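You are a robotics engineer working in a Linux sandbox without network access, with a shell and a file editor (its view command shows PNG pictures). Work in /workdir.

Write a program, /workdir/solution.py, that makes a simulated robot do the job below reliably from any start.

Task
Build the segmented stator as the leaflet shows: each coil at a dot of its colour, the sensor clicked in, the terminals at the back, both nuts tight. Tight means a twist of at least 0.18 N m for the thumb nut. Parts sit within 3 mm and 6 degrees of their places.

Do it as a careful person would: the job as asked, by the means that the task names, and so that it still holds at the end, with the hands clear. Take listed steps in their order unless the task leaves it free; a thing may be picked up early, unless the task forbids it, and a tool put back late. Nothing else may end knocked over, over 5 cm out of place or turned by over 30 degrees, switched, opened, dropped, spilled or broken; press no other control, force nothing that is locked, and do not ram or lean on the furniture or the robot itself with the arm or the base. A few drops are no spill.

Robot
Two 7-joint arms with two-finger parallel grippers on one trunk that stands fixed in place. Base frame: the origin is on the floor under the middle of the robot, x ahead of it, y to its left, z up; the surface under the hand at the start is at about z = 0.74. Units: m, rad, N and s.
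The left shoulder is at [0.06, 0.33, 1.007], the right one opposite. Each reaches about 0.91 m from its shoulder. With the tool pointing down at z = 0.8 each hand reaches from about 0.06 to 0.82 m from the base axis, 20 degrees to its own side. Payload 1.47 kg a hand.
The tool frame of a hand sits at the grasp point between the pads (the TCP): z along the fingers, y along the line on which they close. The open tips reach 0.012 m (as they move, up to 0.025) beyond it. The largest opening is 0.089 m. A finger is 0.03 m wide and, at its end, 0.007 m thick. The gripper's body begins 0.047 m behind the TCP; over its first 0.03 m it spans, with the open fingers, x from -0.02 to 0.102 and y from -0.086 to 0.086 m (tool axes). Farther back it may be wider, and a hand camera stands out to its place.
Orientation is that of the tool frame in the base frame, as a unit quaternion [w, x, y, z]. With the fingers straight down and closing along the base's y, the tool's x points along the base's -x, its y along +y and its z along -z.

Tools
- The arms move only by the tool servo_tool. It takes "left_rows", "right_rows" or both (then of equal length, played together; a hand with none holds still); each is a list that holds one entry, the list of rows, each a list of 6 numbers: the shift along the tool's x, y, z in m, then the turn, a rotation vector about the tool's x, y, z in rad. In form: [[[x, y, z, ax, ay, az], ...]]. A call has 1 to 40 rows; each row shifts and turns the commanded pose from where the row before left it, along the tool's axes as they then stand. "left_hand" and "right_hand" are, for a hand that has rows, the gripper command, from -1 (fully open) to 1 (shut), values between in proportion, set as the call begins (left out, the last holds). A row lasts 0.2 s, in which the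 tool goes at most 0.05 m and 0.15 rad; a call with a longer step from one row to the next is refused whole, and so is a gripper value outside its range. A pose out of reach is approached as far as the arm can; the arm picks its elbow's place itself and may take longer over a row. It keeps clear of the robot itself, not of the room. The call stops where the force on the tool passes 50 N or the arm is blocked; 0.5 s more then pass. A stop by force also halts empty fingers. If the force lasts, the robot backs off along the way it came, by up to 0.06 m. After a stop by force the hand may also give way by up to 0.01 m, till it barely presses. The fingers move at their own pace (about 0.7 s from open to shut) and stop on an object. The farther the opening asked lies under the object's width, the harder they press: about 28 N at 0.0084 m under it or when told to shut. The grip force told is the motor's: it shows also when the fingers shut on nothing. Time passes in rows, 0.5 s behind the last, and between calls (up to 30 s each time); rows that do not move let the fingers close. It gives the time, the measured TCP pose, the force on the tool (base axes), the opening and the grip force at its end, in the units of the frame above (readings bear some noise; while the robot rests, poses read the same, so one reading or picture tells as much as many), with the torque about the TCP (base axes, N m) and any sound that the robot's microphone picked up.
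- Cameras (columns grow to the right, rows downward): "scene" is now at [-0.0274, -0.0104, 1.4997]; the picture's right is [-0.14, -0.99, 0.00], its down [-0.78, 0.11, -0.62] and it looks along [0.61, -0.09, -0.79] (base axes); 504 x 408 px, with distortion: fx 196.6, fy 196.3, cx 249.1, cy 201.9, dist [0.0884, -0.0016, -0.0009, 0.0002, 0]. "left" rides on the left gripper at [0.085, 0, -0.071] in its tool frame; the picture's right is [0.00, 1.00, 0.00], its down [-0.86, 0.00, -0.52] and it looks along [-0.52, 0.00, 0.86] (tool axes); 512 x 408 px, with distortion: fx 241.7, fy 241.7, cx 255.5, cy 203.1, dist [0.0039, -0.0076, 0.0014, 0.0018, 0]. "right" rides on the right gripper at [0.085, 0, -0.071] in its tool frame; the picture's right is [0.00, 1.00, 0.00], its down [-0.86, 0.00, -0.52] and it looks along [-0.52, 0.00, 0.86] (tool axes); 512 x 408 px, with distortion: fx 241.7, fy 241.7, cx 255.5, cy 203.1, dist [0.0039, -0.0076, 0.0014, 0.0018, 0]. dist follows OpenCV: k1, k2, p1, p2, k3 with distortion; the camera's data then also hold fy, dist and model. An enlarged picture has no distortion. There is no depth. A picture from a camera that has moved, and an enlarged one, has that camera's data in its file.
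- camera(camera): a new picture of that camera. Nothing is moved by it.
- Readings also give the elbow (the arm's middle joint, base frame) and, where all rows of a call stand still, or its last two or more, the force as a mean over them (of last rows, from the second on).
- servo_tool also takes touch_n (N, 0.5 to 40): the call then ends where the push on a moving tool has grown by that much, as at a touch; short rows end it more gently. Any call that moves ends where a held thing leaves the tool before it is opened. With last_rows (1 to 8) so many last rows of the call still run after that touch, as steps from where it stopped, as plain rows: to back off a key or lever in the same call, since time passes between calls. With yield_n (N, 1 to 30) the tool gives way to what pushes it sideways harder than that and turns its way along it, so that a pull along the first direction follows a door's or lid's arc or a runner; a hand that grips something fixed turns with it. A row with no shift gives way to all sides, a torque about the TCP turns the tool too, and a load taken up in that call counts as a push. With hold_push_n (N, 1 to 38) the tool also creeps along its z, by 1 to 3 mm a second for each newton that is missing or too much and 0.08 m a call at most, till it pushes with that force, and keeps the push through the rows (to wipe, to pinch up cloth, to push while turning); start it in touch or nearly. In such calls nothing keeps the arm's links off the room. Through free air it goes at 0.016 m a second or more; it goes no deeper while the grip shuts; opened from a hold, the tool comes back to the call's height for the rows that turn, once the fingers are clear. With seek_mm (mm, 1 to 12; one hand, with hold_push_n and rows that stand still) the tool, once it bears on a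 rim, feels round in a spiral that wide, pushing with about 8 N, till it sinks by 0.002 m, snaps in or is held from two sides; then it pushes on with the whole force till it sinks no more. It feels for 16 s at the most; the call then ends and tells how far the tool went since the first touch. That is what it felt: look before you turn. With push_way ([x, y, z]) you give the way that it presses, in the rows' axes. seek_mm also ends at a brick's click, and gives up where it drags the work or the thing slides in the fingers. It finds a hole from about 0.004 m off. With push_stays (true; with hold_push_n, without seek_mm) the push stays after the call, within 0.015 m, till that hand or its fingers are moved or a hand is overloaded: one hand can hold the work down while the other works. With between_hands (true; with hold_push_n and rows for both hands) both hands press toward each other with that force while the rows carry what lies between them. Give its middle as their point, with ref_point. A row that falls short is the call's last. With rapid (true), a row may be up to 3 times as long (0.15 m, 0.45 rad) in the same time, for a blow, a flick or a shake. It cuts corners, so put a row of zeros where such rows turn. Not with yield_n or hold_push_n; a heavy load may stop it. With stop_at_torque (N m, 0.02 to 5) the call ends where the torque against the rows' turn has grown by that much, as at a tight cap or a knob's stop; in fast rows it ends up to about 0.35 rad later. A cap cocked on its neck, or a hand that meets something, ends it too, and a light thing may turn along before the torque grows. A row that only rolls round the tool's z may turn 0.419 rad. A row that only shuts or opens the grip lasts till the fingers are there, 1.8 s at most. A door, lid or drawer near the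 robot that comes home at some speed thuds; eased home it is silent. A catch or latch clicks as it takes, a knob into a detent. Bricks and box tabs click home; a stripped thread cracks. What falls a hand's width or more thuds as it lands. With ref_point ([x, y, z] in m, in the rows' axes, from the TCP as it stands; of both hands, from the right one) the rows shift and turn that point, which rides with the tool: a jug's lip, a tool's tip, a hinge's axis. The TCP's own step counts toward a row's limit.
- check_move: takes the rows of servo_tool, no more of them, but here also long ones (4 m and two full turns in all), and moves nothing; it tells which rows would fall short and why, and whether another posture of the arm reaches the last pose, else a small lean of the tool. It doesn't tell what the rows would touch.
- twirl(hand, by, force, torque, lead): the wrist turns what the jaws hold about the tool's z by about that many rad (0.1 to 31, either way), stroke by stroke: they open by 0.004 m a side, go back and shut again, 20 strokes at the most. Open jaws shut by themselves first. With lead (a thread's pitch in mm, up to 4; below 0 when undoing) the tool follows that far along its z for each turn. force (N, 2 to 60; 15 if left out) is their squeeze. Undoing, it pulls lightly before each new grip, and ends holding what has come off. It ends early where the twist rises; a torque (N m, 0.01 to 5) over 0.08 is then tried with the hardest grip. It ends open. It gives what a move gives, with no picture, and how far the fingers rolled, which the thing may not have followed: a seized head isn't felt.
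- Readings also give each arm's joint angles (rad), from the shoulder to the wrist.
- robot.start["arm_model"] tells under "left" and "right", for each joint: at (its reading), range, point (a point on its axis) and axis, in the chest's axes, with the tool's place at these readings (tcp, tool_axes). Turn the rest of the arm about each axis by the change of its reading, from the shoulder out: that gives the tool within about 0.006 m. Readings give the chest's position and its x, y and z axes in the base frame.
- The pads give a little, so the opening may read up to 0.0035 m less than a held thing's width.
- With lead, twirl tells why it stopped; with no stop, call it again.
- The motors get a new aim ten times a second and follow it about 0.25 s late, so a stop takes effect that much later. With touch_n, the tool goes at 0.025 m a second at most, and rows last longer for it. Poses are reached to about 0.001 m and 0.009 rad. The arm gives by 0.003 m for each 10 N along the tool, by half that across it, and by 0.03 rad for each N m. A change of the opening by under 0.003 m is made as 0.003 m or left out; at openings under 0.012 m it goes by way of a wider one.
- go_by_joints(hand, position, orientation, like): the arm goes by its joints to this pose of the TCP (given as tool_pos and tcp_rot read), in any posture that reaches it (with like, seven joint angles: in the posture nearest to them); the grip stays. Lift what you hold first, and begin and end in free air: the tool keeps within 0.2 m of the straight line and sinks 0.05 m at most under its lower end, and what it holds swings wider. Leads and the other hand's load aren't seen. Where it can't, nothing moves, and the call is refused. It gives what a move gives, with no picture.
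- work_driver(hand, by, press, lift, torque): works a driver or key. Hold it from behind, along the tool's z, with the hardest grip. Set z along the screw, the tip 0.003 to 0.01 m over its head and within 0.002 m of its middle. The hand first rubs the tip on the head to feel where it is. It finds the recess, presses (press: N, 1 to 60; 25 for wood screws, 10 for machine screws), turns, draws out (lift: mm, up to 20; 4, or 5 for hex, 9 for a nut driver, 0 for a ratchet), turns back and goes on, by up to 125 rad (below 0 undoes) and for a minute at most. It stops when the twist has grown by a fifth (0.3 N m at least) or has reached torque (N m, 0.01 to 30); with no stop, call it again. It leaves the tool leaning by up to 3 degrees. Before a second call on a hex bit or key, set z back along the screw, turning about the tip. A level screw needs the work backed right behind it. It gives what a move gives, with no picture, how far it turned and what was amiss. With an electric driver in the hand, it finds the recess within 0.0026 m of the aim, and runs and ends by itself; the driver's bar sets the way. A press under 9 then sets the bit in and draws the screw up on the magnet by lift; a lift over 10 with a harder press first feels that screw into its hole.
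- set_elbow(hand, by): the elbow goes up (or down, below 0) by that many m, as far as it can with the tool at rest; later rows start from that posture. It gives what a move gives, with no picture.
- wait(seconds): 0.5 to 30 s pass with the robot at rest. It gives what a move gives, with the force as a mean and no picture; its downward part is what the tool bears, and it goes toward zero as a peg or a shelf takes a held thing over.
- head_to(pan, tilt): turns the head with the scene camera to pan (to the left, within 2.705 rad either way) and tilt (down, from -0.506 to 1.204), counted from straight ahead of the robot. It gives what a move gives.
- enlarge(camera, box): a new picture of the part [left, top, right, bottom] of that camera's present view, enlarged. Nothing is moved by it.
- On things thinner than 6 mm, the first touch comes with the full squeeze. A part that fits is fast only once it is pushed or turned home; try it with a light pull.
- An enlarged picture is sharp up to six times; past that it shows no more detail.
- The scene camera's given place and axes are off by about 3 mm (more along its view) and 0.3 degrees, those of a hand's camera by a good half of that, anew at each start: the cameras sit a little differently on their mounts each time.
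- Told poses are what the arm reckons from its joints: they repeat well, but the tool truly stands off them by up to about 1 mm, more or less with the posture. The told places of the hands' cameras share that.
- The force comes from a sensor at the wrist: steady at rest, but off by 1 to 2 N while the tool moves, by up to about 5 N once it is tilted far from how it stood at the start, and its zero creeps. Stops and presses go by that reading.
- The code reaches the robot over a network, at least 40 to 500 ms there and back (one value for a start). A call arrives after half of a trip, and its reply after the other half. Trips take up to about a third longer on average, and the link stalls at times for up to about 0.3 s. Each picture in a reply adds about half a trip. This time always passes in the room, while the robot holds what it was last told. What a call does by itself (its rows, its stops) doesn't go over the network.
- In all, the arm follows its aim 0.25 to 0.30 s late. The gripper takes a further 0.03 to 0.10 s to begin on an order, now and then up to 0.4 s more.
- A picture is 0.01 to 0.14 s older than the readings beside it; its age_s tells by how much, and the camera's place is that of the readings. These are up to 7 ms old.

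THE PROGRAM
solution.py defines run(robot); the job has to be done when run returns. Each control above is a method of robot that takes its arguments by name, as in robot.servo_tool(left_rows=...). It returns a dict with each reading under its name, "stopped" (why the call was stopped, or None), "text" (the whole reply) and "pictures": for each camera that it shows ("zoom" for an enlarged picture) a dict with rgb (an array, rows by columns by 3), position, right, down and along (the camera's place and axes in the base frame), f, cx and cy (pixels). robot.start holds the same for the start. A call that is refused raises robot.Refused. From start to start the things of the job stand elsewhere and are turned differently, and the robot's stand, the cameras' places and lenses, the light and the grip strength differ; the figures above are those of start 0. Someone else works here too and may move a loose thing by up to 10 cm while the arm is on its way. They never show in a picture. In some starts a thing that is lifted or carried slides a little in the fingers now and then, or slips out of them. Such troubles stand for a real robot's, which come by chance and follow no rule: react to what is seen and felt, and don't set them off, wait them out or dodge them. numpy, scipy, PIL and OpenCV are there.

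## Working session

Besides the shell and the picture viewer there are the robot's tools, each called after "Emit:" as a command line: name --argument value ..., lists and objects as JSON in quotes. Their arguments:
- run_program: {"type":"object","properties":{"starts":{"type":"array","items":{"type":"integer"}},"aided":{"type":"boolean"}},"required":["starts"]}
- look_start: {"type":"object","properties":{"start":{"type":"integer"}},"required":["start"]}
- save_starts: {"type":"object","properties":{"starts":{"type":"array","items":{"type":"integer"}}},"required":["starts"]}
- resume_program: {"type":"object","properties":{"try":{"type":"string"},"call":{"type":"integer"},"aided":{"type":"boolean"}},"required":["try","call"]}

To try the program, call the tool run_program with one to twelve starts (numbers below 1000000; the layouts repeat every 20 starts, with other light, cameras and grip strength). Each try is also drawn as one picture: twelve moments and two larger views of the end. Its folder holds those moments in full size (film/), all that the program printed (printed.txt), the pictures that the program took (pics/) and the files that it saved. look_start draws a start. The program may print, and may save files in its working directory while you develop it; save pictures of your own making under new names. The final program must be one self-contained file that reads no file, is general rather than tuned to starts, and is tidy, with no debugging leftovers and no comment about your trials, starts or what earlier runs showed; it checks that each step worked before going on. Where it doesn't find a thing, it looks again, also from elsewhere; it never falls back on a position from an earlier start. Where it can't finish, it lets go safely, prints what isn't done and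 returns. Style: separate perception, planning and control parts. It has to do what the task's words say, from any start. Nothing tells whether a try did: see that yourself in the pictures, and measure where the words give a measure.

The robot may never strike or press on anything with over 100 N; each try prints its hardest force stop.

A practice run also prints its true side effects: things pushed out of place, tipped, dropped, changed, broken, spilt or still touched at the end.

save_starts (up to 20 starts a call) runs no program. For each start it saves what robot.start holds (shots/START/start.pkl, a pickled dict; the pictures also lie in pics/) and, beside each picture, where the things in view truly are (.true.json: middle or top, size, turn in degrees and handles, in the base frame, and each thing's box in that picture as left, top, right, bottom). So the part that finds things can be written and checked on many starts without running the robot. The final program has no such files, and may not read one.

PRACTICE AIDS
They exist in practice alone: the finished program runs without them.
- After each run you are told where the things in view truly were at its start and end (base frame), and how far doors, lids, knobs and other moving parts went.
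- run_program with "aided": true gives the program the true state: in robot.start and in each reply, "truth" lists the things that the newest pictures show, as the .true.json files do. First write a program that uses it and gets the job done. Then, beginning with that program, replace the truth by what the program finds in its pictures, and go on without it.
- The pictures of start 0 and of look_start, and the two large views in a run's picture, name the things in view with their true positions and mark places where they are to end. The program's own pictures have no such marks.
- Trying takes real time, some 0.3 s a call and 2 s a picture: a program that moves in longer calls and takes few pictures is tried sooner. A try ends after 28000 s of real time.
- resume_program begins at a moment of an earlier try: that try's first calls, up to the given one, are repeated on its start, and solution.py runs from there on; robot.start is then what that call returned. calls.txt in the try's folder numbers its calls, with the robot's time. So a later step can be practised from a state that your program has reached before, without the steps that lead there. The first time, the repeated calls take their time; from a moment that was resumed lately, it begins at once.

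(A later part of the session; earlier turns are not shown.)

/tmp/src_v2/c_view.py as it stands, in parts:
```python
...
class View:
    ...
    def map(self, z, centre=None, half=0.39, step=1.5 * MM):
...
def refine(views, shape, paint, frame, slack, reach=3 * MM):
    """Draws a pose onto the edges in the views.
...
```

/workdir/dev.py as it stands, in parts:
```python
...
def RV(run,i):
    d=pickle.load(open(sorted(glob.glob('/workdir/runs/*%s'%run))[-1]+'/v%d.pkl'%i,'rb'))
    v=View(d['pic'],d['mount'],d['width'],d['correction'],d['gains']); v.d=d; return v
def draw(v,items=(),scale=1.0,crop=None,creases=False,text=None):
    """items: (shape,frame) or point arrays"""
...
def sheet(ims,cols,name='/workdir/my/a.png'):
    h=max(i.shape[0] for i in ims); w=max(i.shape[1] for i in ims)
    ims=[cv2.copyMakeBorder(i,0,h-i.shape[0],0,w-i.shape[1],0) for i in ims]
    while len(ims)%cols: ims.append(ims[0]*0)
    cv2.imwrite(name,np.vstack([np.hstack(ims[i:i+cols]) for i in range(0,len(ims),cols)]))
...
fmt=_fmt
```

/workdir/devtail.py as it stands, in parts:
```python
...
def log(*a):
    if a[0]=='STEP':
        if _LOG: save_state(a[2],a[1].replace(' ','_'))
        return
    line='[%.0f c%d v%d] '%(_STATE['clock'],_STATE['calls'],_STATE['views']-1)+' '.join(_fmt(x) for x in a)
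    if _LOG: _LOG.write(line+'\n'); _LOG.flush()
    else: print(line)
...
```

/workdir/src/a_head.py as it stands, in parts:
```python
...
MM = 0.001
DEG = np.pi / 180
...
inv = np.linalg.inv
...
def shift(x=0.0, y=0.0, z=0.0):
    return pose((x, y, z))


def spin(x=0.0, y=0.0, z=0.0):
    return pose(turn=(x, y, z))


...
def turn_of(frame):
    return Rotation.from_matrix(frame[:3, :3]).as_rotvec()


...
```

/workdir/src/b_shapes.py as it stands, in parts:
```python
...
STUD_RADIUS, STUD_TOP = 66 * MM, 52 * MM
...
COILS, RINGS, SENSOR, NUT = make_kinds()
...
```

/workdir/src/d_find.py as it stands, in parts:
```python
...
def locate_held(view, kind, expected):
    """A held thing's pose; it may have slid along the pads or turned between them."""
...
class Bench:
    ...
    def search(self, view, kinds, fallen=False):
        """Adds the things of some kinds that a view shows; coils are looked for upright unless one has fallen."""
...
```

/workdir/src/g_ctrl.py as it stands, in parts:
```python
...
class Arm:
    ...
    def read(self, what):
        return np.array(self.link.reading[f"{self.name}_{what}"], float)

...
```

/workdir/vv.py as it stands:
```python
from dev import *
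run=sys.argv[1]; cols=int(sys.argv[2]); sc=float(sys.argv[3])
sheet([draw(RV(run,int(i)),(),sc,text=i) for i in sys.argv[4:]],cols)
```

Emit:
run_program --starts '[9,4]'

```text
start 9: the program ran to its end; ended at 1148 s after 497 calls; force stops 0; side effects: none; picture: runs/020_start9/film.png
truly, at the start (base frame, m): red coil segment middle [0.322, 0.236, 0.77], turned 1.0 degrees; red coil segment middle [0.324, 0.178, 0.77], turned 4.0 degrees; yellow coil segment middle [0.378, 0.237, 0.77], turned -2.0 degrees; yellow coil segment middle [0.38, 0.179, 0.77], turned 1.0 degrees; blue coil segment middle [0.434, 0.239, 0.77], turned -5.0 degrees; blue coil segment middle [0.436, 0.181, 0.77], turned -2.0 degrees; red coil segment middle [0.325, 0.12, 0.77], turned 7.0 degrees; red coil segment middle [0.326, 0.062, 0.77], turned 10.0 degrees; yellow coil segment middle [0.381, 0.121, 0.77], turned 4.0 degrees; yellow coil segment middle [0.382, 0.063, 0.77], turned 7.0 degrees; blue coil segment middle [0.437, 0.123, 0.77], turned 1.0 degrees; blue coil segment middle [0.438, 0.065, 0.77], turned 4.0 degrees; black bus ring middle [0.387, -0.318, 0.756], turned -95.0 degrees; red bus ring middle [0.338, -0.543, 0.766], turned 91.0 degrees; yellow bus ring middle [0.597, -0.39, 0.764], turned 90.0 degrees; blue bus ring middle [0.581, -0.578, 0.764], turned 120.0 degrees
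truly, at the end (base frame, m): red coil segment middle [0.524, -0.138, 0.778], turned -44.0 degrees; red coil segment middle [0.506, -0.149, 0.778], turned -75.0 degrees; yellow coil segment middle [0.534, -0.12, 0.778], turned -15.0 degrees; yellow coil segment middle [0.456, -0.12, 0.778], turned -166.0 degrees; blue coil segment middle [0.485, -0.149, 0.778], turned -105.0 degrees; blue coil segment middle [0.467, -0.138, 0.778], turned -135.0 degrees; red coil segment middle [0.467, -0.082, 0.778], turned 135.0 degrees; red coil segment middle [0.484, -0.071, 0.778], turned 105.0 degrees; yellow coil segment middle [0.457, -0.1, 0.778], turned 165.0 degrees; yellow coil segment middle [0.534, -0.1, 0.778], turned 15.0 degrees; blue coil segment middle [0.506, -0.071, 0.778], turned 76.0 degrees; blue coil segment middle [0.523, -0.082, 0.778], turned 45.0 degrees; black bus ring middle [0.494, -0.11, 0.806], turned -90.0 degrees; red bus ring middle [0.5, -0.109, 0.823], turned -90.0 degrees; yellow bus ring middle [0.504, -0.109, 0.828], turned -90.0 degrees; blue bus ring middle [0.5, -0.11, 0.833], turned -90.0 degrees
Trying again: the sensor has left the fingers.
Trying again: the fingers met something 4 mm over their place at the blue ring.
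Trying again: the fingers met something 4 mm over their place at the blue ring.
Trying again: the grey ring has left the fingers.
Trying again: the fingers closed to 0 mm at the thumb nut.
Trying again: the thumb nut is no longer where it was seen.
The stator is built.

start 4: the program ran to its end; ended at 1049 s after 473 calls; force stops 0; side effects: none; picture: runs/020_start4/film.png
truly, at the start (base frame, m): red coil segment middle [0.403, 0.376, 0.77], turned 5.0 degrees; red coil segment middle [0.407, 0.318, 0.77], turned 8.0 degrees; yellow coil segment middle [0.458, 0.381, 0.77], turned 2.0 degrees; yellow coil segment middle [0.463, 0.323, 0.77], turned 5.0 degrees; blue coil segment middle [0.514, 0.386, 0.77], turned -1.0 degrees; blue coil segment middle [0.519, 0.328, 0.77], turned 2.0 degrees; red coil segment middle [0.412, 0.261, 0.77], turned 11.0 degrees; red coil segment middle [0.417, 0.203, 0.77], turned 14.0 degrees; yellow coil segment middle [0.468, 0.265, 0.77], turned 8.0 degrees; yellow coil segment middle [0.473, 0.207, 0.77], turned 11.0 degrees; blue coil segment middle [0.524, 0.27, 0.77], turned 5.0 degrees; blue coil segment middle [0.529, 0.212, 0.77], turned 8.0 degrees; black bus ring middle [0.424, -0.233, 0.756], turned -88.0 degrees; red bus ring middle [0.402, -0.488, 0.763], turned 136.0 degrees; yellow bus ring middle [0.623, -0.145, 0.768], turned -131.0 degrees; blue bus ring middle [0.642, -0.35, 0.763], turned -95.0 degrees
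truly, at the end (base frame, m): red coil segment middle [0.623, -0.038, 0.778], turned -45.0 degrees; red coil segment middle [0.606, -0.049, 0.778], turned -75.0 degrees; yellow coil segment middle [0.633, -0.02, 0.778], turned -15.0 degrees; yellow coil segment middle [0.556, -0.02, 0.778], turned -166.0 degrees; blue coil segment middle [0.585, -0.049, 0.778], turned -105.0 degrees; blue coil segment middle [0.567, -0.038, 0.778], turned -135.0 degrees; red coil segment middle [0.566, 0.019, 0.778], turned 135.0 degrees; red coil segment middle [0.584, 0.029, 0.778], turned 105.0 degrees; yellow coil segment middle [0.557, 0.001, 0.778], turned 165.0 degrees; yellow coil segment middle [0.634, 0.0, 0.778], turned 15.0 degrees; blue coil segment middle [0.606, 0.029, 0.778], turned 76.0 degrees; blue coil segment middle [0.624, 0.018, 0.778], turned 45.0 degrees; black bus ring middle [0.594, -0.009, 0.81], turned -90.0 degrees; red bus ring middle [0.599, -0.01, 0.827], turned -90.0 degrees; yellow bus ring middle [0.604, -0.011, 0.832], turned -90.0 degrees; blue bus ring middle [0.599, -0.011, 0.837], turned -90.0 degrees
Trying again: the fingers met something 12 mm over their place at the sensor.
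Trying again: the fingers met something 13 mm over their place at the sensor.
The stator is built.
```

```bash
cd /workdir; sed -n '/STATE sensor/,$p' runs/020_start9/log.txt | cut -c1-260
```

```text
[478 c283 v57] STATE sensor
[484 c288 v59] seen sensor <[269.6, -68.6, 747.9] y-99.2 t92.3> 1.00 [-0.12, -0.19, -1.42]
[484 c288 v59] post None
[497 c292 v59] grip sensor left 1.00 1.42 left 0.7049 width 14.00 [0.1, -0.8, 0.3] [0.86, 0.26, 0.02, 2.51, 1.85, 0.65, -2.64]
[499 c293 v59] TROUBLE the sensor has left the fingers
[502 c296 v60] found sensor <[248.1, -86.6, 749.5] y-103.8 t90.6> 0.95
[510 c300 v62] seen sensor <[248.1, -86.2, 748.1] y-106.7 t91.9> 1.00 [-0.01, 0.3, -1.37]
[510 c300 v62] post None
[523 c304 v62] grip sensor left 1.00 1.42 left 0.31 width 14.00 [0.2, -0.8, 0.2] [0.95, 0.26, 0.01, 2.5, 1.93, 0.61, -2.65]
[532 c308 v63] held 0.96 [0.72, -0.3, -0.29] [0.05, -0.05, -0.05] 14.00 [1.06, 0.36, 0.03, 2.12, -1.31, 0.71, -0.99]
[534 c310 v63] put [0.0, 0.0] height 0.00 left 19.33 [0.5, -0.9, -0.4] [0.63, -0.65]
[537 c312 v63] put [0.0, 0.0] height 0.00 left 2.73 [-0.8, -1.4, 3.6] [-1.07, -0.15]
[547 c318 v63] press 0.44 [0.6, -0.2, 0.4] ['heard: snap']
[547 c318 v63] STATE black_ring
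[553 c323 v65] seen black ring <[388.0, -318.1, 759.1] y175.5 t0.3> 0.8610 [0.42, -0.28, 1.17]
[561 c327 v65] grip black ring left 0.00 0.12 left 0.04 width 20.40 [0.6, -0.6, 0.5] [1.07, 0.96, 0.05, 1.13, -0.04, 1.05, -1.58]
[566 c331 v66] held 0.8098 [-1.28, -0.34, -0.04] [0.25, -0.44, -1.3] 20.40 [0.78, 0.43, -0.01, 1.71, 0.0, 1.01, -1.85]
[566 c331 v66] dots 4 [0.2, -0.2, 0.03] 0.02 0.02
[570 c333 v66] put [0.0, 0.0] height 0.50 left -0.12 [1.1, -0.4, -1.5] [-0.19, 0.71]
[572 c336 v67] seated black ring 0.69 <[0.4, -0.3, -0.2] y0.1 t0.1>
[572 c336 v67] STATE red_ring
[583 c342 v69] seen red ring <[341.8, -539.7, 754.4] y-179.2 t7.0> 0.8294 [-1.39, 1.23, -2.09]
[591 c346 v69] grip red ring right 0.00 0.12 left 1.06 width 20.40 [-0.5, 1.0, 0.7] [-0.57, 0.04, 0.02, 2.65, 0.27, 0.42, 0.23]
[601 c350 v70] held 0.94 [0.25, 1.23, 0.25] [-0.0848, -0.4296, 0.7269] 20.40 [0.11, 0.02, 0.36, 2.26, -0.02, 0.86, -1.61]
[601 c350 v70] dots 3 [-0.02, -0.1, -0.02] 0.07 0.05
[605 c352 v70] put [0.0, 0.0] height 0.00 left 0.51 [-0.5, 0.3, 2.4] [1.01, 0.21]
[607 c355 v71] seated red ring 0.8761 <[0.4, 0.3, -0.5] y0.1 t0.1>
[607 c355 v71] STATE yellow_ring
[612 c359 v73] seen yellow ring <[604.3, -389.2, 753.3] y-179.8 t9.0> 0.8923 [-1.15, 0.58, 1.48]
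[621 c363 v73] grip yellow ring right 0.8000 0.8535 left 0.8471 width 20.40 [0.7, 0.6, 2.6] [-0.07, 0.5, -0.02, 1.92, 0.06, 0.88, 1.96]
[629 c367 v74] held 0.91 [0.21, 0.7, -0.2] [0.42, -0.59, 0.0] 20.40 [-0.02, 0.26, 0.44, 1.98, -0.14, 0.93, -0.55]
[632 c369 v74] put [0.0, 0.0] height 0.00 left 0.45 [-0.2, -0.8, 2.0] [0.32, -0.45]
[635 c372 v75] seated yellow ring 0.8363 <[-0.0, 0.4, -0.3] y-0.2 t0.2>
[635 c372 v75] STATE blue_ring
[640 c376 v77] seen blue ring <[584.5, -574.6, 753.5] y-150.3 t7.2> 0.92 [-0.41, -0.19, 0.1]
[646 c379 v77] TROUBLE the fingers met something 4 mm over their place at the blue ring
[653 c384 v79] seen blue ring <[583.7, -574.0, 753.7] y-150.3 t6.9> 0.8561 [-0.73, 0.65, 0.29]
[662 c387 v79] TROUBLE the fingers met something 4 mm over their place at the blue ring
[668 c392 v81] seen blue ring <[584.3, -574.8, 753.9] y-150.4 t7.4> 0.8770 [0.52, -0.81, 0.11]
[675 c396 v81] grip blue ring right 0.00 1.36 left -0.08 width 20.40 [-0.1, 1.0, 0.3] [-0.46, 0.81, 0.06, 1.41, 0.03, 1.03, -2.26]
[687 c400 v82] held 0.93 [-1.14, 0.66, 4.26] [-1.93, 0.76, 1.64] 20.40 [0.62, 0.06, -0.09, 2.22, 0.01, 0.87, 2.36]
[687 c400 v82] dots 3 [-0.08, -0.2, -0.04] -0.01 0.04
[691 c402 v82] put [0.0, 0.0] height 0.00 left 0.50 [-1.7, 0.9, -0.3] [-0.1, -0.65]
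[693 c405 v83] seated blue ring 0.92 <[1.2, -0.5, -0.4] y-0.2 t0.1>
[693 c405 v83] STATE grey_ring
[698 c409 v85] seen grey ring <[564.5, 135.1, 759.3] y166.6 t0.2> 0.8361 [-0.8, 0.63, 0.48]
[705 c413 v85] grip grey ring right 0.00 0.12 left 0.91 width 20.00 [-0.6, 1.1, 0.2] [0.8, 0.87, 0.01, 1.3, -0.01, 0.97, 2.62]
[706 c414 v85] TROUBLE the grey ring has left the fingers
[711 c418 v86] found grey ring <[559.8, 134.2, 759.1] y167.3 t0.8> 0.99
[715 c422 v88] seen grey ring <[559.5, 134.2, 759.1] y167.3 t0.3> 0.8454 [-0.27, 0.0, 0.03]
[722 c426 v88] grip grey ring right 0.00 0.12 left -0.17 width 20.00 [-0.2, 1.0, 0.2] [0.82, 0.86, -0.02, 1.33, 0.02, 0.95, 2.59]
[727 c430 v89] held 0.67 [0.02, 1.54, -0.45] [-0.04, 0.35, -0.74] 20.00 [0.61, 0.04, -0.09, 2.25, 0.0, 0.86, 2.08]
[727 c430 v89] dots 3 [-0.08, -0.16, 0.02] 0.09 0.11
[730 c432 v89] put [0.0, 0.0] height 2.00 left 0.7354 [-1.5, 0.0, 0.7] [-0.23, -0.1]
[732 c435 v90] seated grey ring 0.7380 <[-0.4, -0.6, 0.5] y-0.0 t0.4>
[732 c435 v90] STATE left_thumb_nut
[739 c439 v92] seen thumb nut <[365.2, -99.9, 750.8] y7.2 t0.3> 0.99 [-0.75, -0.19, -2.69]
[739 c439 v92] post None
[748 c443 v92] grip thumb nut right 0.00 0.00 left 0.45 width 0.00 [-0.4, 0.9, 0.2] [0.56, 0.12, 0.08, 2.57, -0.02, 0.46, -0.32]
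[749 c444 v92] TROUBLE the fingers closed to 0 mm at the thumb nut
[754 c449 v94] seen thumb nut <[361.6, -100.6, 759.1] y0.0 t0.2> 0.04 [-3.62, -0.71, 8.23]
[754 c449 v94] TROUBLE the thumb nut is no longer where it was seen
[760 c452 v95] found thumb nut <[367.2, -10.9, 753.3] y87.0 t0.3> 0.7917
[768 c456 v97] seen thumb nut <[367.0, -10.7, 750.5] y3.0 t0.5> 1.00 [-0.16, 0.1, -2.79]
[768 c456 v97] post None
[776 c460 v97] grip thumb nut right 0.00 0.00 left 0.62 width 25.60 [-0.6, 0.6, 0.5] [0.79, 0.26, 0.01, 2.35, -0.0, 0.52, -2.1]
[782 c464 v98] held 0.62 [-0.39, 1.0, 0.14] [0.09, 0.02, 0.0] 25.60 [0.64, 0.26, -0.06, 1.96, 0.01, 0.93, -2.04]
[782 c464 v98] dots 3 [0.02, 0.05, -0.02] 0.01 0.03
[784 c466 v98] put [0.0, 0.0] height 0.00 left 0.69 [-0.5, -1.3, -0.2] [0.61, -0.19]
[849 c468 v99] twirl <[495.3, -44.2, 864.5] y-100.4 t179.1> None 3]
fingers rolled: 21.118
strokes: 7
[910 c470 v100] twirl <[495.6, -44.4, 862.5] y-157.4 t178.8> None 3]
fingers rolled: 15.708
strokes: 6
[948 c472 v101] twirl <[494.7, -43.9, 861.2] y36.9 t179.3> the twist at the wrist rose to the torque asked for 3]
fingers rolled: 3.91
strokes: 4
stopped: the twist at the wrist rose to the torque asked for
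[948 c473 v102] STATE right_thumb_nut
[954 c478 v104] seen thumb nut <[266.3, -8.6, 751.3] y30.5 t0.8> 0.99 [-2.62, -0.31, -2.33]
[954 c478 v104] post None
[962 c482 v104] grip thumb nut right 0.00 0.00 left -0.45 width 25.60 [-0.7, 1.0, 0.3] [0.91, 0.11, 0.09, 2.58, -0.06, 0.44, -0.34]
[968 c486 v105] held 0.7273 [-0.86, 0.9, 0.64] [0.01, 0.16, 0.0] 25.60 [0.61, 0.08, -0.27, 2.2, 0.02, 0.86, -0.2]
[971 c488 v105] put [0.0, 0.0] height 0.00 left 0.53 [-1.4, -1.3, 1.3] [0.16, -1.67]
[1033 c490 v106] twirl <[494.7, -176.2, 865.5] y31.9 t179.2> None 3]
fingers rolled: 18.675
strokes: 7
[1106 c492 v107] twirl <[495.8, -175.2, 863.6] y-71.1 t179.0> None 3]
fingers rolled: 15.219
strokes: 7
[1144 c494 v108] twirl <[494.5, -176.4, 863.1] y180.0 t179.4> the twist at the wrist rose to the torque asked for 3]
fingers rolled: 3.543
strokes: 4
stopped: the twist at the wrist rose to the torque asked for
```

```bash
cd /workdir && sed -n '/STATE sensor/,$p' runs/020_start4/log.txt | cut -c1-260 | grep -v -E " (grip|dots|STATE) "
```

```text
[533 c285 v57] late [-2.06, -1.36, 0.48]
[534 c286 v57] then [-0.96, -1.56, 0.28]
[536 c289 v59] seen sensor <[409.0, 77.5, 751.0] y-7.3 t83.9> 1.00 [-1.14, -0.66, 1.99]
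[536 c289 v59] post None
[544 c292 v59] TROUBLE the fingers met something 12 mm over their place at the sensor
[550 c297 v61] seen sensor <[409.5, 77.1, 750.8] y173.9 t98.2> 1.00 [0.5, -0.41, -0.17]
[550 c297 v61] post None
[557 c300 v61] TROUBLE the fingers met something 13 mm over their place at the sensor
[563 c305 v63] seen sensor <[410.1, 76.6, 750.8] y175.3 t88.4> 1.00 [0.65, -0.41, -0.04]
[563 c305 v63] post None
[586 c311 v63] late [0.48, -0.04, 1.57]
[587 c312 v63] then [0.58, -0.04, 1.57]
[588 c314 v64] held 0.8140 [1.05, 0.22, 0.72] [-0.1, -0.1, -0.07] 13.70 [1.45, 0.7, -0.87, 2.52, -0.2, -0.84, 0.66]
[592 c316 v64] put [0.0, 0.0] height 3.50 left 2.06 [-0.3, -2.4, 0.6] [0.36, -0.5]
[600 c320 v64] late [1.0, 0.23, 2.16]
[601 c321 v64] then [0.9, 0.23, 1.96]
[605 c323 v64] press 0.36 [-0.2, -0.5, 0.4] ['heard: snap']
[614 c328 v66] seen black ring <[423.5, -232.9, 758.0] y1.6 t0.1> 0.7062 [-0.08, -0.14, 0.06]
[629 c336 v67] held 0.8690 [0.09, 0.48, 0.44] [0.0707, -0.1623, 0.7064] 19.90 [0.41, 0.81, 0.2, 1.11, -0.15, 1.24, 2.17]
[633 c338 v67] put [0.0, 0.0] height 1.00 left -1.19 [1.5, -2.6, 0.4] [-0.31, -0.08]
[637 c341 v68] seated black ring 0.7194 <[-0.5, 0.2, -0.6] y-0.1 t0.2>
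[647 c347 v70] seen red ring <[404.4, -483.0, 753.2] y-134.1 t7.8> 0.91 [0.35, 0.34, -0.6]
[665 c355 v71] held 0.91 [0.26, 0.89, -0.26] [0.09, 0.07, 0.3] 19.90 [0.16, 0.47, 0.43, 1.69, -0.23, 1.03, 1.45]
[670 c357 v71] put [0.0, 0.0] height 0.00 left 0.19 [1.0, -1.4, 0.0] [-0.22, -0.5]
[672 c360 v72] seated red ring 0.8596 <[-0.7, 0.8, -0.0] y0.0 t0.4>
[677 c364 v74] seen yellow ring <[615.5, -137.8, 757.0] y-41.2 t1.1> 0.8630 [-0.59, 0.19, 0.19]
[691 c372 v75] held 0.8667 [-0.29, 0.49, 0.12] [0.33, 0.05, -1.6] 20.30 [0.44, 0.44, 0.13, 1.7, -0.06, 1.01, 1.63]
[695 c374 v75] put [0.0, 0.0] height 0.00 left 0.56 [0.1, -2.1, -0.5] [0.13, -0.05]
[698 c377 v76] seated yellow ring 0.8596 <[0.0, 0.8, -0.4] y-0.1 t0.1>
[703 c381 v78] seen blue ring <[635.2, -348.5, 753.1] y-5.2 t9.8> 0.90 [-0.63, 1.09, 0.69]
[716 c387 v78] late [-0.88, 1.01, 0.91]
[718 c388 v78] then [-1.08, 0.51, 0.71]
[719 c390 v79] held 0.92 [0.4, 0.23, -0.08] [0.09, 0.14, -0.89] 20.30 [0.42, 0.44, 0.17, 1.69, -0.09, 1.02, 1.93]
[723 c392 v79] put [0.0, 0.0] height 0.00 left 0.65 [2.8, -3.1, -1.1] [-0.48, -0.17]
[725 c395 v80] seated blue ring 0.91 <[-0.5, 0.6, -0.4] y0.0 t0.2>
[737 c401 v82] seen grey ring <[679.3, 248.9, 758.8] y172.5 t0.4> 0.8399 [-0.1231, 0.4576, 0.953]
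[751 c409 v83] held 0.7386 [-0.22, 1.01, -0.18] [0.01, 0.53, -0.73] 19.90 [0.5, 0.5, 0.13, 1.61, -0.07, 1.04, -0.92]
[755 c411 v83] put [0.0, 0.0] height 0.50 left 0.32 [-0.4, -0.9, -0.7] [-0.17, 0.42]
[757 c414 v84] seated grey ring 0.7528 <[-0.6, -0.7, 0.3] y0.1 t0.6>
[776 c420 v86] seen thumb nut <[464.2, 90.7, 752.7] y162.1 t44.1> 0.8896 [-0.12, 0.83, -1.62]
[776 c420 v86] post None
[795 c428 v87] held 0.8421 [0.2, 0.54, -0.23] [-0.21, -0.05, 0.08] 25.40 [0.68, 0.35, -0.04, 2.34, -0.28, 0.11, -2.74]
[798 c430 v87] put [0.0, 0.0] height 0.00 left 1.47 [0.2, -1.4, 1.0] [0.84, -0.4]
[810 c436 v89] seen thumb nut <[476.5, -4.8, 750.8] y-151.7 t0.5> 1.00 [1.5, 0.24, 0.29]
[810 c436 v89] post None
[827 c444 v90] held 0.67 [-2.69, 0.31, 2.91] [-0.12, -7.15, -0.02] 26.10 [0.63, 0.74, -0.0, 1.2, 0.0, 1.19, -1.48]
[831 c446 v90] put [0.0, 0.0] height 0.00 left 5.35 [1.1, -0.9, -0.6] [0.56, -0.1]
heard: thud
fingers rolled: 4.538
strokes: 2
[858 c454 v94] seen thumb nut <[432.1, -78.0, 750.8] y-0.0 t0.6> 0.98 [-0.94, -0.53, -2.16]
[858 c454 v94] post None
[873 c462 v95] held 0.7660 [-0.0039, 0.4729, 0.8782] [-0.08, -0.04, -0.0] 25.70 [0.45, 0.48, -0.01, 1.64, 0.0, 1.02, -0.09]
[876 c464 v95] put [0.0, 0.0] height 0.00 left 0.38 [2.6, -3.2, -0.1] [0.52, -1.26]
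[939 c466 v96] twirl <[594.6, -76.0, 865.3] y-133.6 t179.1> None 44]
fingers rolled: 19.024
strokes: 7
[999 c468 v97] twirl <[596.0, -75.3, 863.1] y180.0 t179.5> None 44]
fingers rolled: 15.708
strokes: 6
[1045 c470 v98] twirl <[594.7, -75.8, 862.2] y46.4 t179.1> the twist at the wrist rose to the torque asked for 44]
fingers rolled: 6.737
strokes: 5
stopped: the twist at the wrist rose to the torque asked for
```

View /workdir/runs/020_start4/film.png

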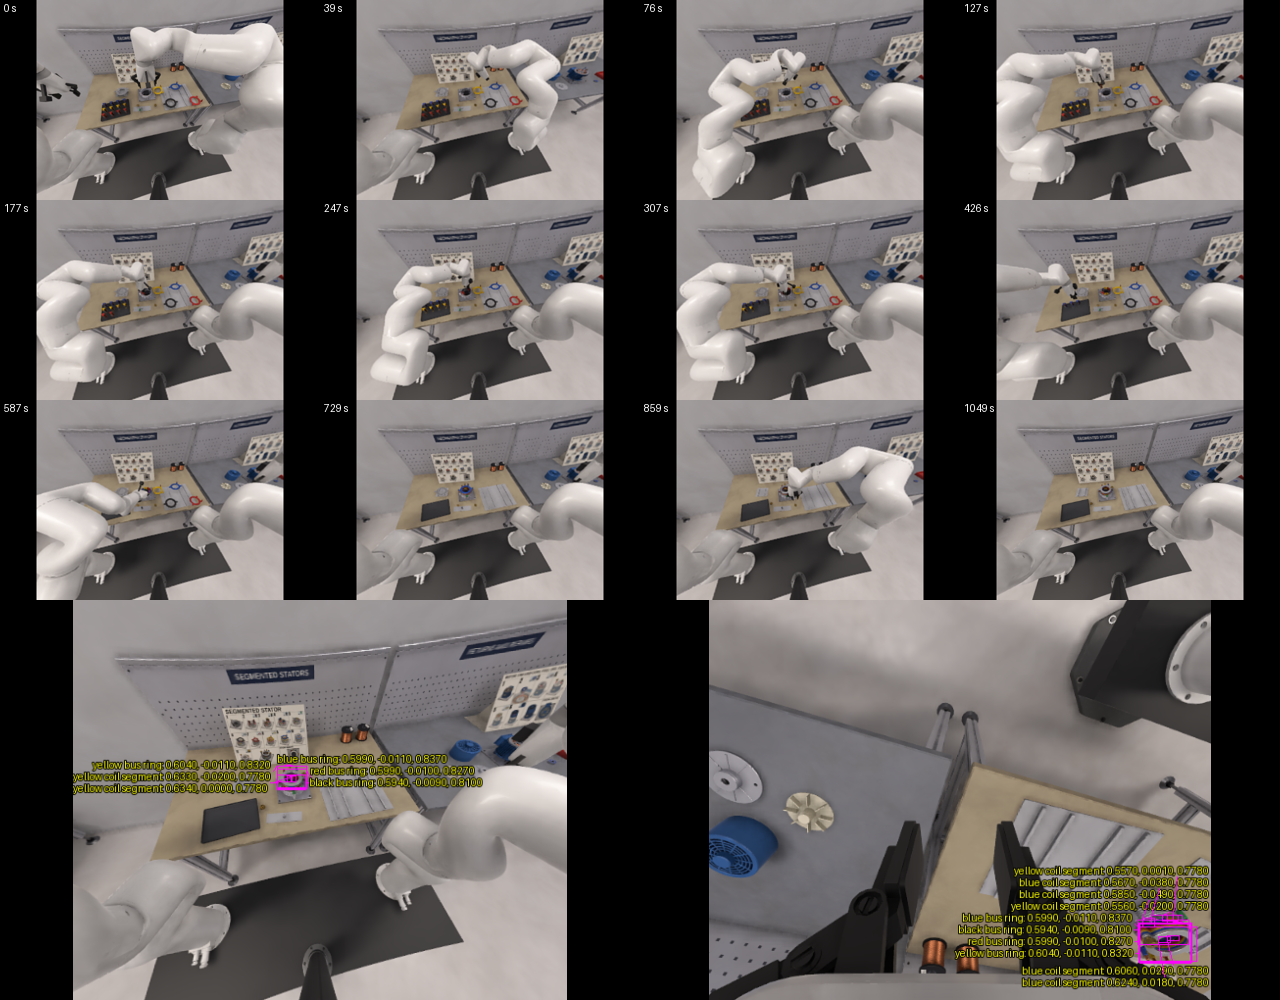

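```bash
cd /workdir && python - <<'E'
from dev import *
ims=[draw(RV('020_start9',i),(),0.75,text='9:%d'%i) for i in (98,99,100,101,102,105,106,108)]+[draw(RV('020_start4',i),(),0.75,text='4:%d'%i) for i in (89,90,91,92,95,96,97,99)]
sheet(ims,4)
E
grep -A3 "thud" runs/020_start4/texts.txt | head; grep -n "twirl" runs/020_start4/log.txt | cut -c1-200
```

```text
heard: thud
fingers rolled: 4.538
strokes: 2
stopped: the grip shut on nothing
174:[852 c448 v91] twirl <[594.9, 56.3, 871.4] y18.9 t173.0> the grip shut on nothing 44]
185:[939 c466 v96] twirl <[594.6, -76.0, 865.3] y-133.6 t179.1> None 44]
188:[999 c468 v97] twirl <[596.0, -75.3, 863.1] y180.0 t179.5> None 44]
191:[1045 c470 v98] twirl <[594.7, -75.8, 862.2] y46.4 t179.1> the twist at the wrist rose to the torque asked for 44]
```

View /workdir/my/a.png

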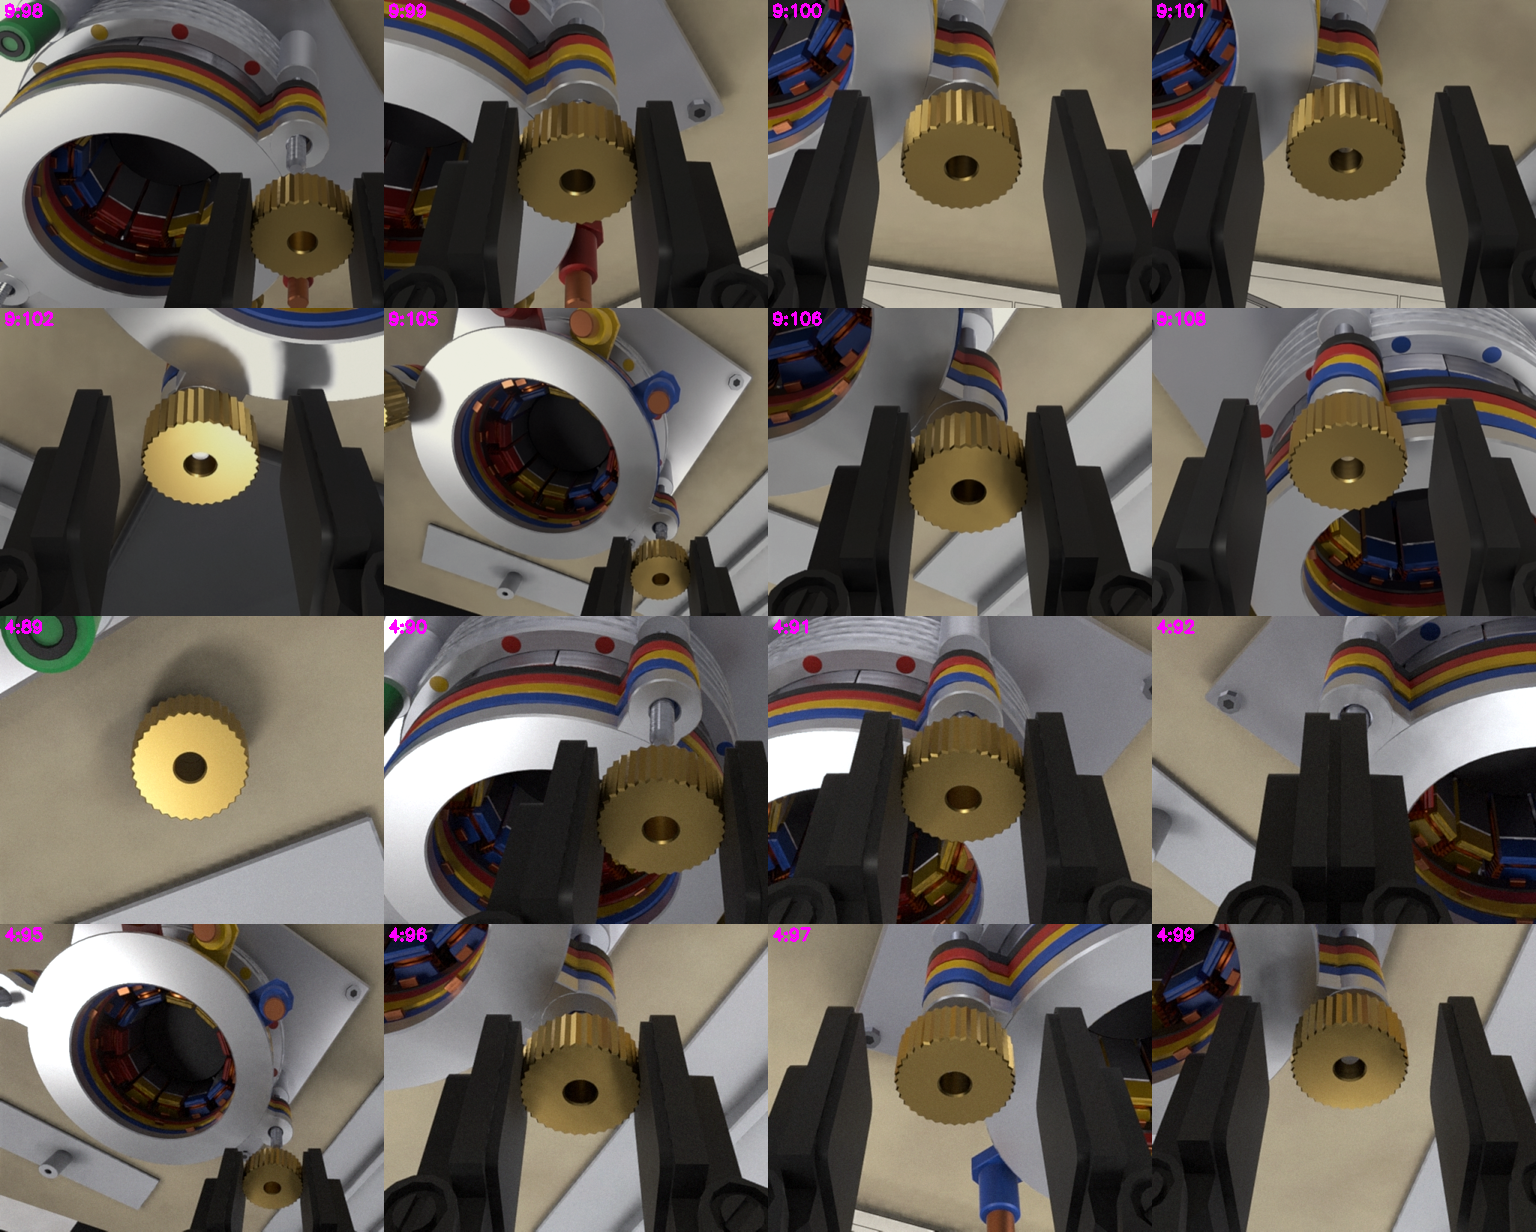

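```bash
cd /workdir && cat > t7.py <<'E'
from dev import *
ims=[]
for run,ids,side in (('020_start9',(99,100,101,102),1),('020_start9',(106,107,108,109),-1),('020_start4',(96,97,98,99),-1)):
    for i in ids:
        v=RV(run,i); H=v.d['housing']
        best=max((refine([v],NUT.shape,'brass',H@shift(0,side*STUD_RADIUS,z),[0.4*MM,0.4*MM,3*MM,1e-3,1e-3,1e-3]) for z in (0.052,0.055,0.058)),key=lambda f:f.support)
        print(run,i,fmt(inv(H)@best.frame),round(best.support,2),'tool z',((v.tool[2,3]-H[2,3])*1000).round(1))
for run,i in (('020_start9',98),('020_start9',105),('020_start4',95),('020_start4',90)):
    v=RV(run,i); H=v.d['housing']
    f=max((refine([v],RINGS['grey'].shape,'grey',H@shift(z=0.041+dz)@spin(x=a),[0.7*MM,0.7*MM,5*MM,0.1,0.1,0.01],4*MM) for dz,a in ((0,0),(0.004,-0.07),(0.004,0.07))),key=lambda f:f.support)
    print('grey',run,i,fmt(inv(H)@f.frame),turn_of(f.frame)/DEG,f.support); 
    if i==105: ims.append(draw(v,[(RINGS['grey'].shape,f.frame)],1.5))
for run,i in (('020_start9',98),('020_start4',90),('020_start4',95)):
    v=RV(run,i); e=v.tool@v.d['held'][1]; f=locate_held(v,NUT,e); f0=refine([v],NUT.shape,'brass',e,[1.5*MM]*3+[0.02]*3,2*MM); print(fmt(inv(e)@f.frame),f.support,fmt(inv(e)@f0.frame),f0.support)
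    ims.append(draw(v,[(NUT.shape,f.frame)],3 if i!=95 else 5,600))
sheet(ims,2)
E
python t7.py
```

```text
020_start9 99 <[0.1, 65.9, 59.0] y-0.0 t0.0> 0.84 tool z 80.3
020_start9 100 <[0.1, 65.9, 55.5] y0.0 t0.0> 1.0 tool z 76.7
020_start9 101 <[-0.0, 66.0, 53.1] y0.0 t0.0> 1.0 tool z 74.7
020_start9 102 <[-0.3, 65.7, 52.3] y-0.0 t0.0> 0.96 tool z 73.3
020_start9 106 <[0.1, -66.3, 58.7] y-0.0 t0.0> 0.92 tool z 79.6
020_start9 107 <[0.1, -66.0, 56.0] y-0.0 t0.0> 0.99 tool z 77.7
020_start9 108 <[0.1, -66.1, 53.6] y-0.0 t0.0> 0.89 tool z 75.7
020_start9 109 <[0.3, -66.5, 53.3] y0.0 t0.0> 0.99 tool z 75.5
020_start4 96 <[0.1, -66.3, 58.6] y0.0 t0.0> 1.0 tool z 80.9
020_start4 97 <[0.1, -66.3, 55.8] y0.0 t0.0> 1.0 tool z 77.9
020_start4 98 <[0.0, -66.2, 53.4] y-0.0 t0.0> 0.96 tool z 75.5
020_start4 99 <[0.2, -66.2, 52.1] y0.0 t0.0> 0.99 tool z 74.9
grey 020_start9 98 <[0.3, 0.8, 42.1] y0.1 t0.3> [0.1768 0.2453 0.0425] 0.634453781512605
grey 020_start9 105 <[0.2, 0.4, 42.9] y0.0 t1.6> [-1.6314  0.0393 -0.0729] 0.6156351791530945
grey 020_start4 95 <[0.0, 0.5, 41.1] y-0.2 t0.3> [ 0.2262  0.2104 -0.1575] 0.5844155844155844
grey 020_start4 90 <[0.7, 0.9, 41.2] y-0.1 t0.5> [ 0.0515  0.4928 -0.0677] 0.7027027027027027
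<[1.0, -0.4, -0.1] y-0.0 t0.1> 0.625 <[1.0, -0.4, -0.1] y-0.0 t0.1> 0.625
<[1.6, -2.2, -2.9] y0.0 t7.1> 0.673469387755102 <[0.6, -0.3, -0.4] y-0.0 t0.1> 0.6041666666666666
<[-0.5, 0.0, -0.9] y0.0 t0.1> 0.7659574468085106 <[-0.5, 0.0, -0.9] y0.0 t0.1> 0.7659574468085106
```

View /workdir/my/a.png

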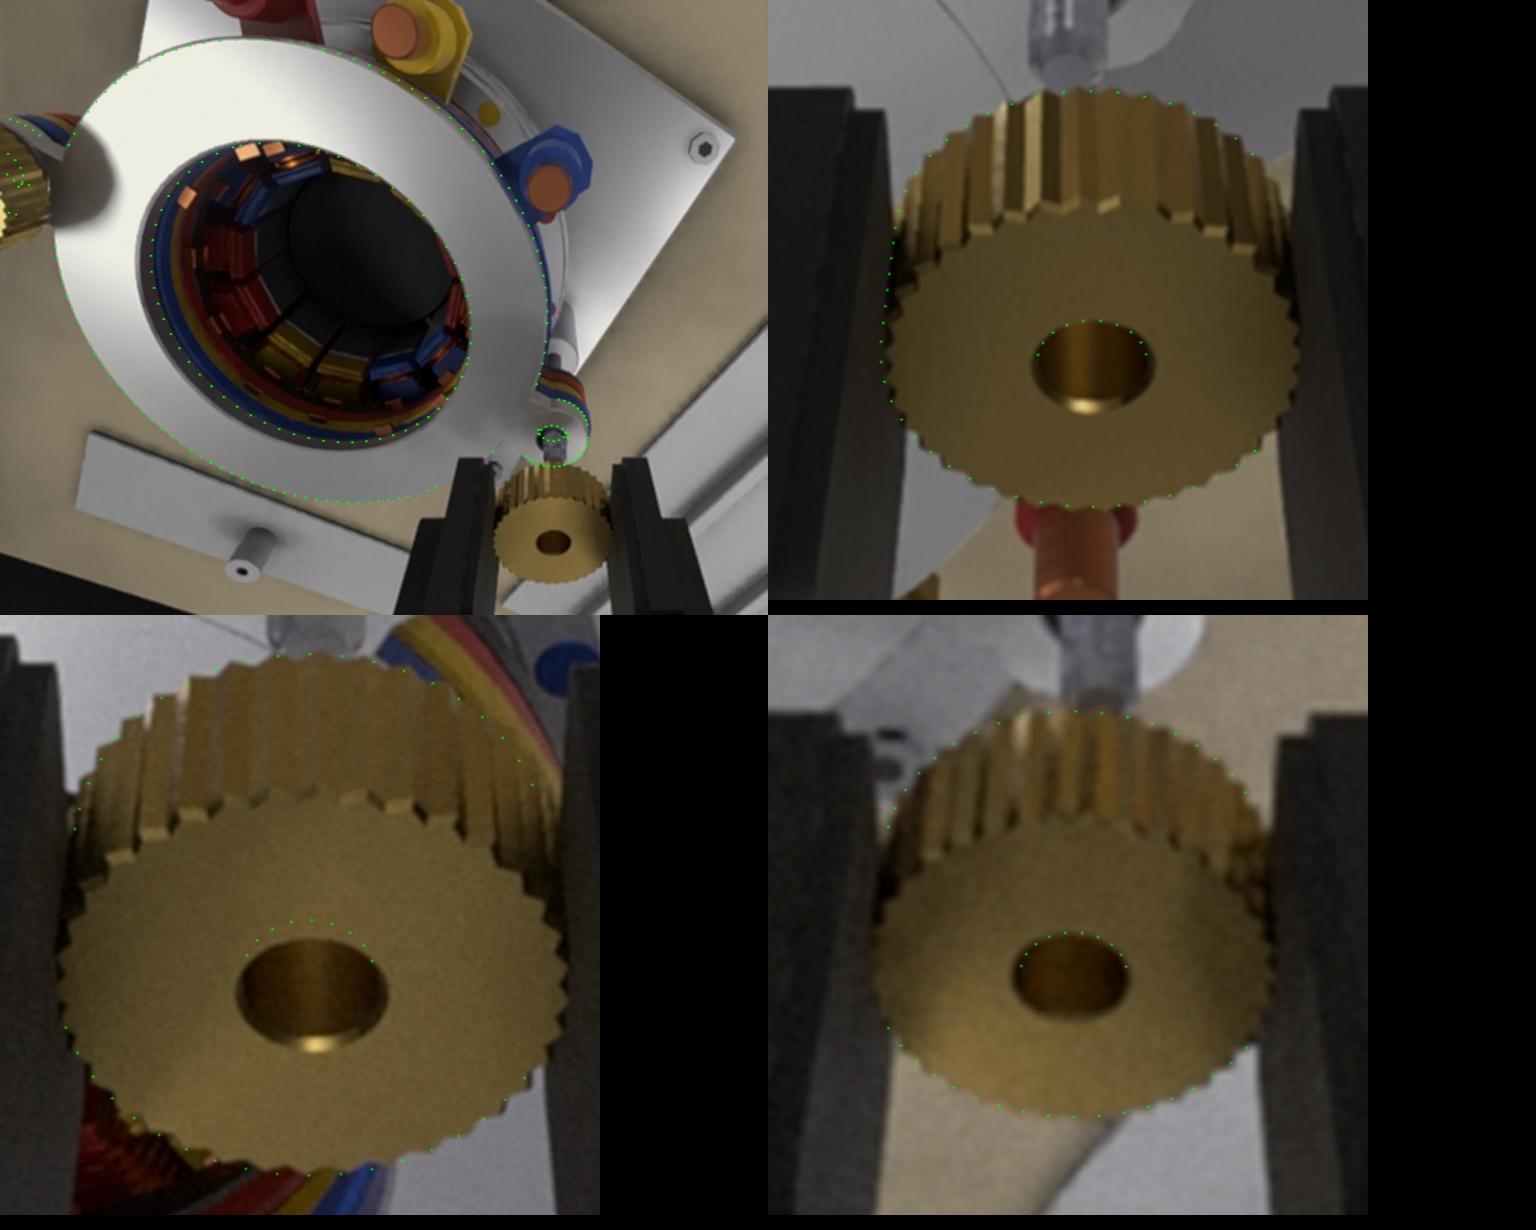

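```bash
cd /workdir && cat > sm.py <<'E'
import sys,re,glob,numpy as np
for run in sys.argv[1:]:
  for d in sorted(glob.glob('/workdir/runs/%s*'%run)):
    try: L=open(d+'/log.txt').read().splitlines()
    except FileNotFoundError: continue
    print('==',d.split('/')[-1],L[-1].split(']')[0]); step=''; nputs=0; out=[]
    for l in L:
        h,_,t=l.partition('] '); w=t.split()
        if not w or not h.startswith('['): continue
        n=[float(x) for x in re.findall(r'-?\d+\.?\d*',t)]
        if w[0]=='STATE':
            if nputs>1: print('  ',step,'puts',nputs)
            step=w[1]; nputs=0
        elif w[0]=='put': nputs+=1
        elif w[0] in('TROUBLE','found','CHECK'): print('  ',h+']',step,t[:150])
        elif w[0]=='cal' and n[-1]!=None and float(re.search(r'\] (\S+) \[\d+,',t).group(1))>0.3: print('  ',t[:200])
        elif w[0]=='held' and (n[0]<0.55 or max(map(abs,n[1:4]))>2.2 or max(map(abs,n[4:7]))>2.5): print('  ',h+']',step,t.split(' [')[0],n[1:8])
        elif w[0]=='seen' and float(t.split('> ')[1].split()[0])<0.62: print('  ',h+']',step,t[:110])
        elif w[0]=='seated' and (n[0]<0.55 or max(map(abs,n[1:4]))>2): print('  ',h+']',t[:110])
        elif w[0]=='press' and abs(n[0])>0.9: print('  ',h+']',step,t[:60])
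        elif w[0]=='nut': out.append(t[4:])
    if nputs>1: print('  ',step,'puts',nputs)
    if out: print('   nuts:',' | '.join(out))
    T=open(d+'/texts.txt').read(); print('   heard:',re.findall(r'heard: (.*)',T))
E
python sm.py 020; python vv.py 020_start4 4 0.75 58 59 60 61 62 63 64 86
```

```text
== 020_start4 stopped: the twist at the wrist rose to the torque asked for
   [544 c292 v59] sensor TROUBLE the fingers met something 12 mm over their place at the sensor
   [557 c300 v61] sensor TROUBLE the fingers met something 13 mm over their place at the sensor
   [827 c444 v90] left_thumb_nut held 0.67 [-2.69, 0.31, 2.91, -0.12, -7.15, -0.02, 26.1]
   left_thumb_nut puts 2
   heard: ['snap', 'thud']
== 020_start9 stopped: the twist at the wrist rose to the torque asked for
   [499 c293 v59] sensor TROUBLE the sensor has left the fingers
   [502 c296 v60] sensor found sensor <[248.1, -86.6, 749.5] y-103.8 t90.6> 0.95
   sensor puts 2
   [646 c379 v77] blue_ring TROUBLE the fingers met something 4 mm over their place at the blue ring
   [662 c387 v79] blue_ring TROUBLE the fingers met something 4 mm over their place at the blue ring
   [687 c400 v82] blue_ring held 0.93 [-1.14, 0.66, 4.26, -1.93, 0.76, 1.64, 20.4]
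   [706 c414 v85] grey_ring TROUBLE the grey ring has left the fingers
   [711 c418 v86] grey_ring found grey ring <[559.8, 134.2, 759.1] y167.3 t0.8> 0.99
   [749 c444 v92] left_thumb_nut TROUBLE the fingers closed to 0 mm at the thumb nut
   [754 c449 v94] left_thumb_nut seen thumb nut <[361.6, -100.6, 759.1] y0.0 t0.2> 0.04 [-3.62, -0.71, 8.23]
   [754 c449 v94] left_thumb_nut TROUBLE the thumb nut is no longer where it was seen
   [760 c452 v95] left_thumb_nut found thumb nut <[367.2, -10.9, 753.3] y87.0 t0.3> 0.7917
   heard: ['thud', 'snap']
```

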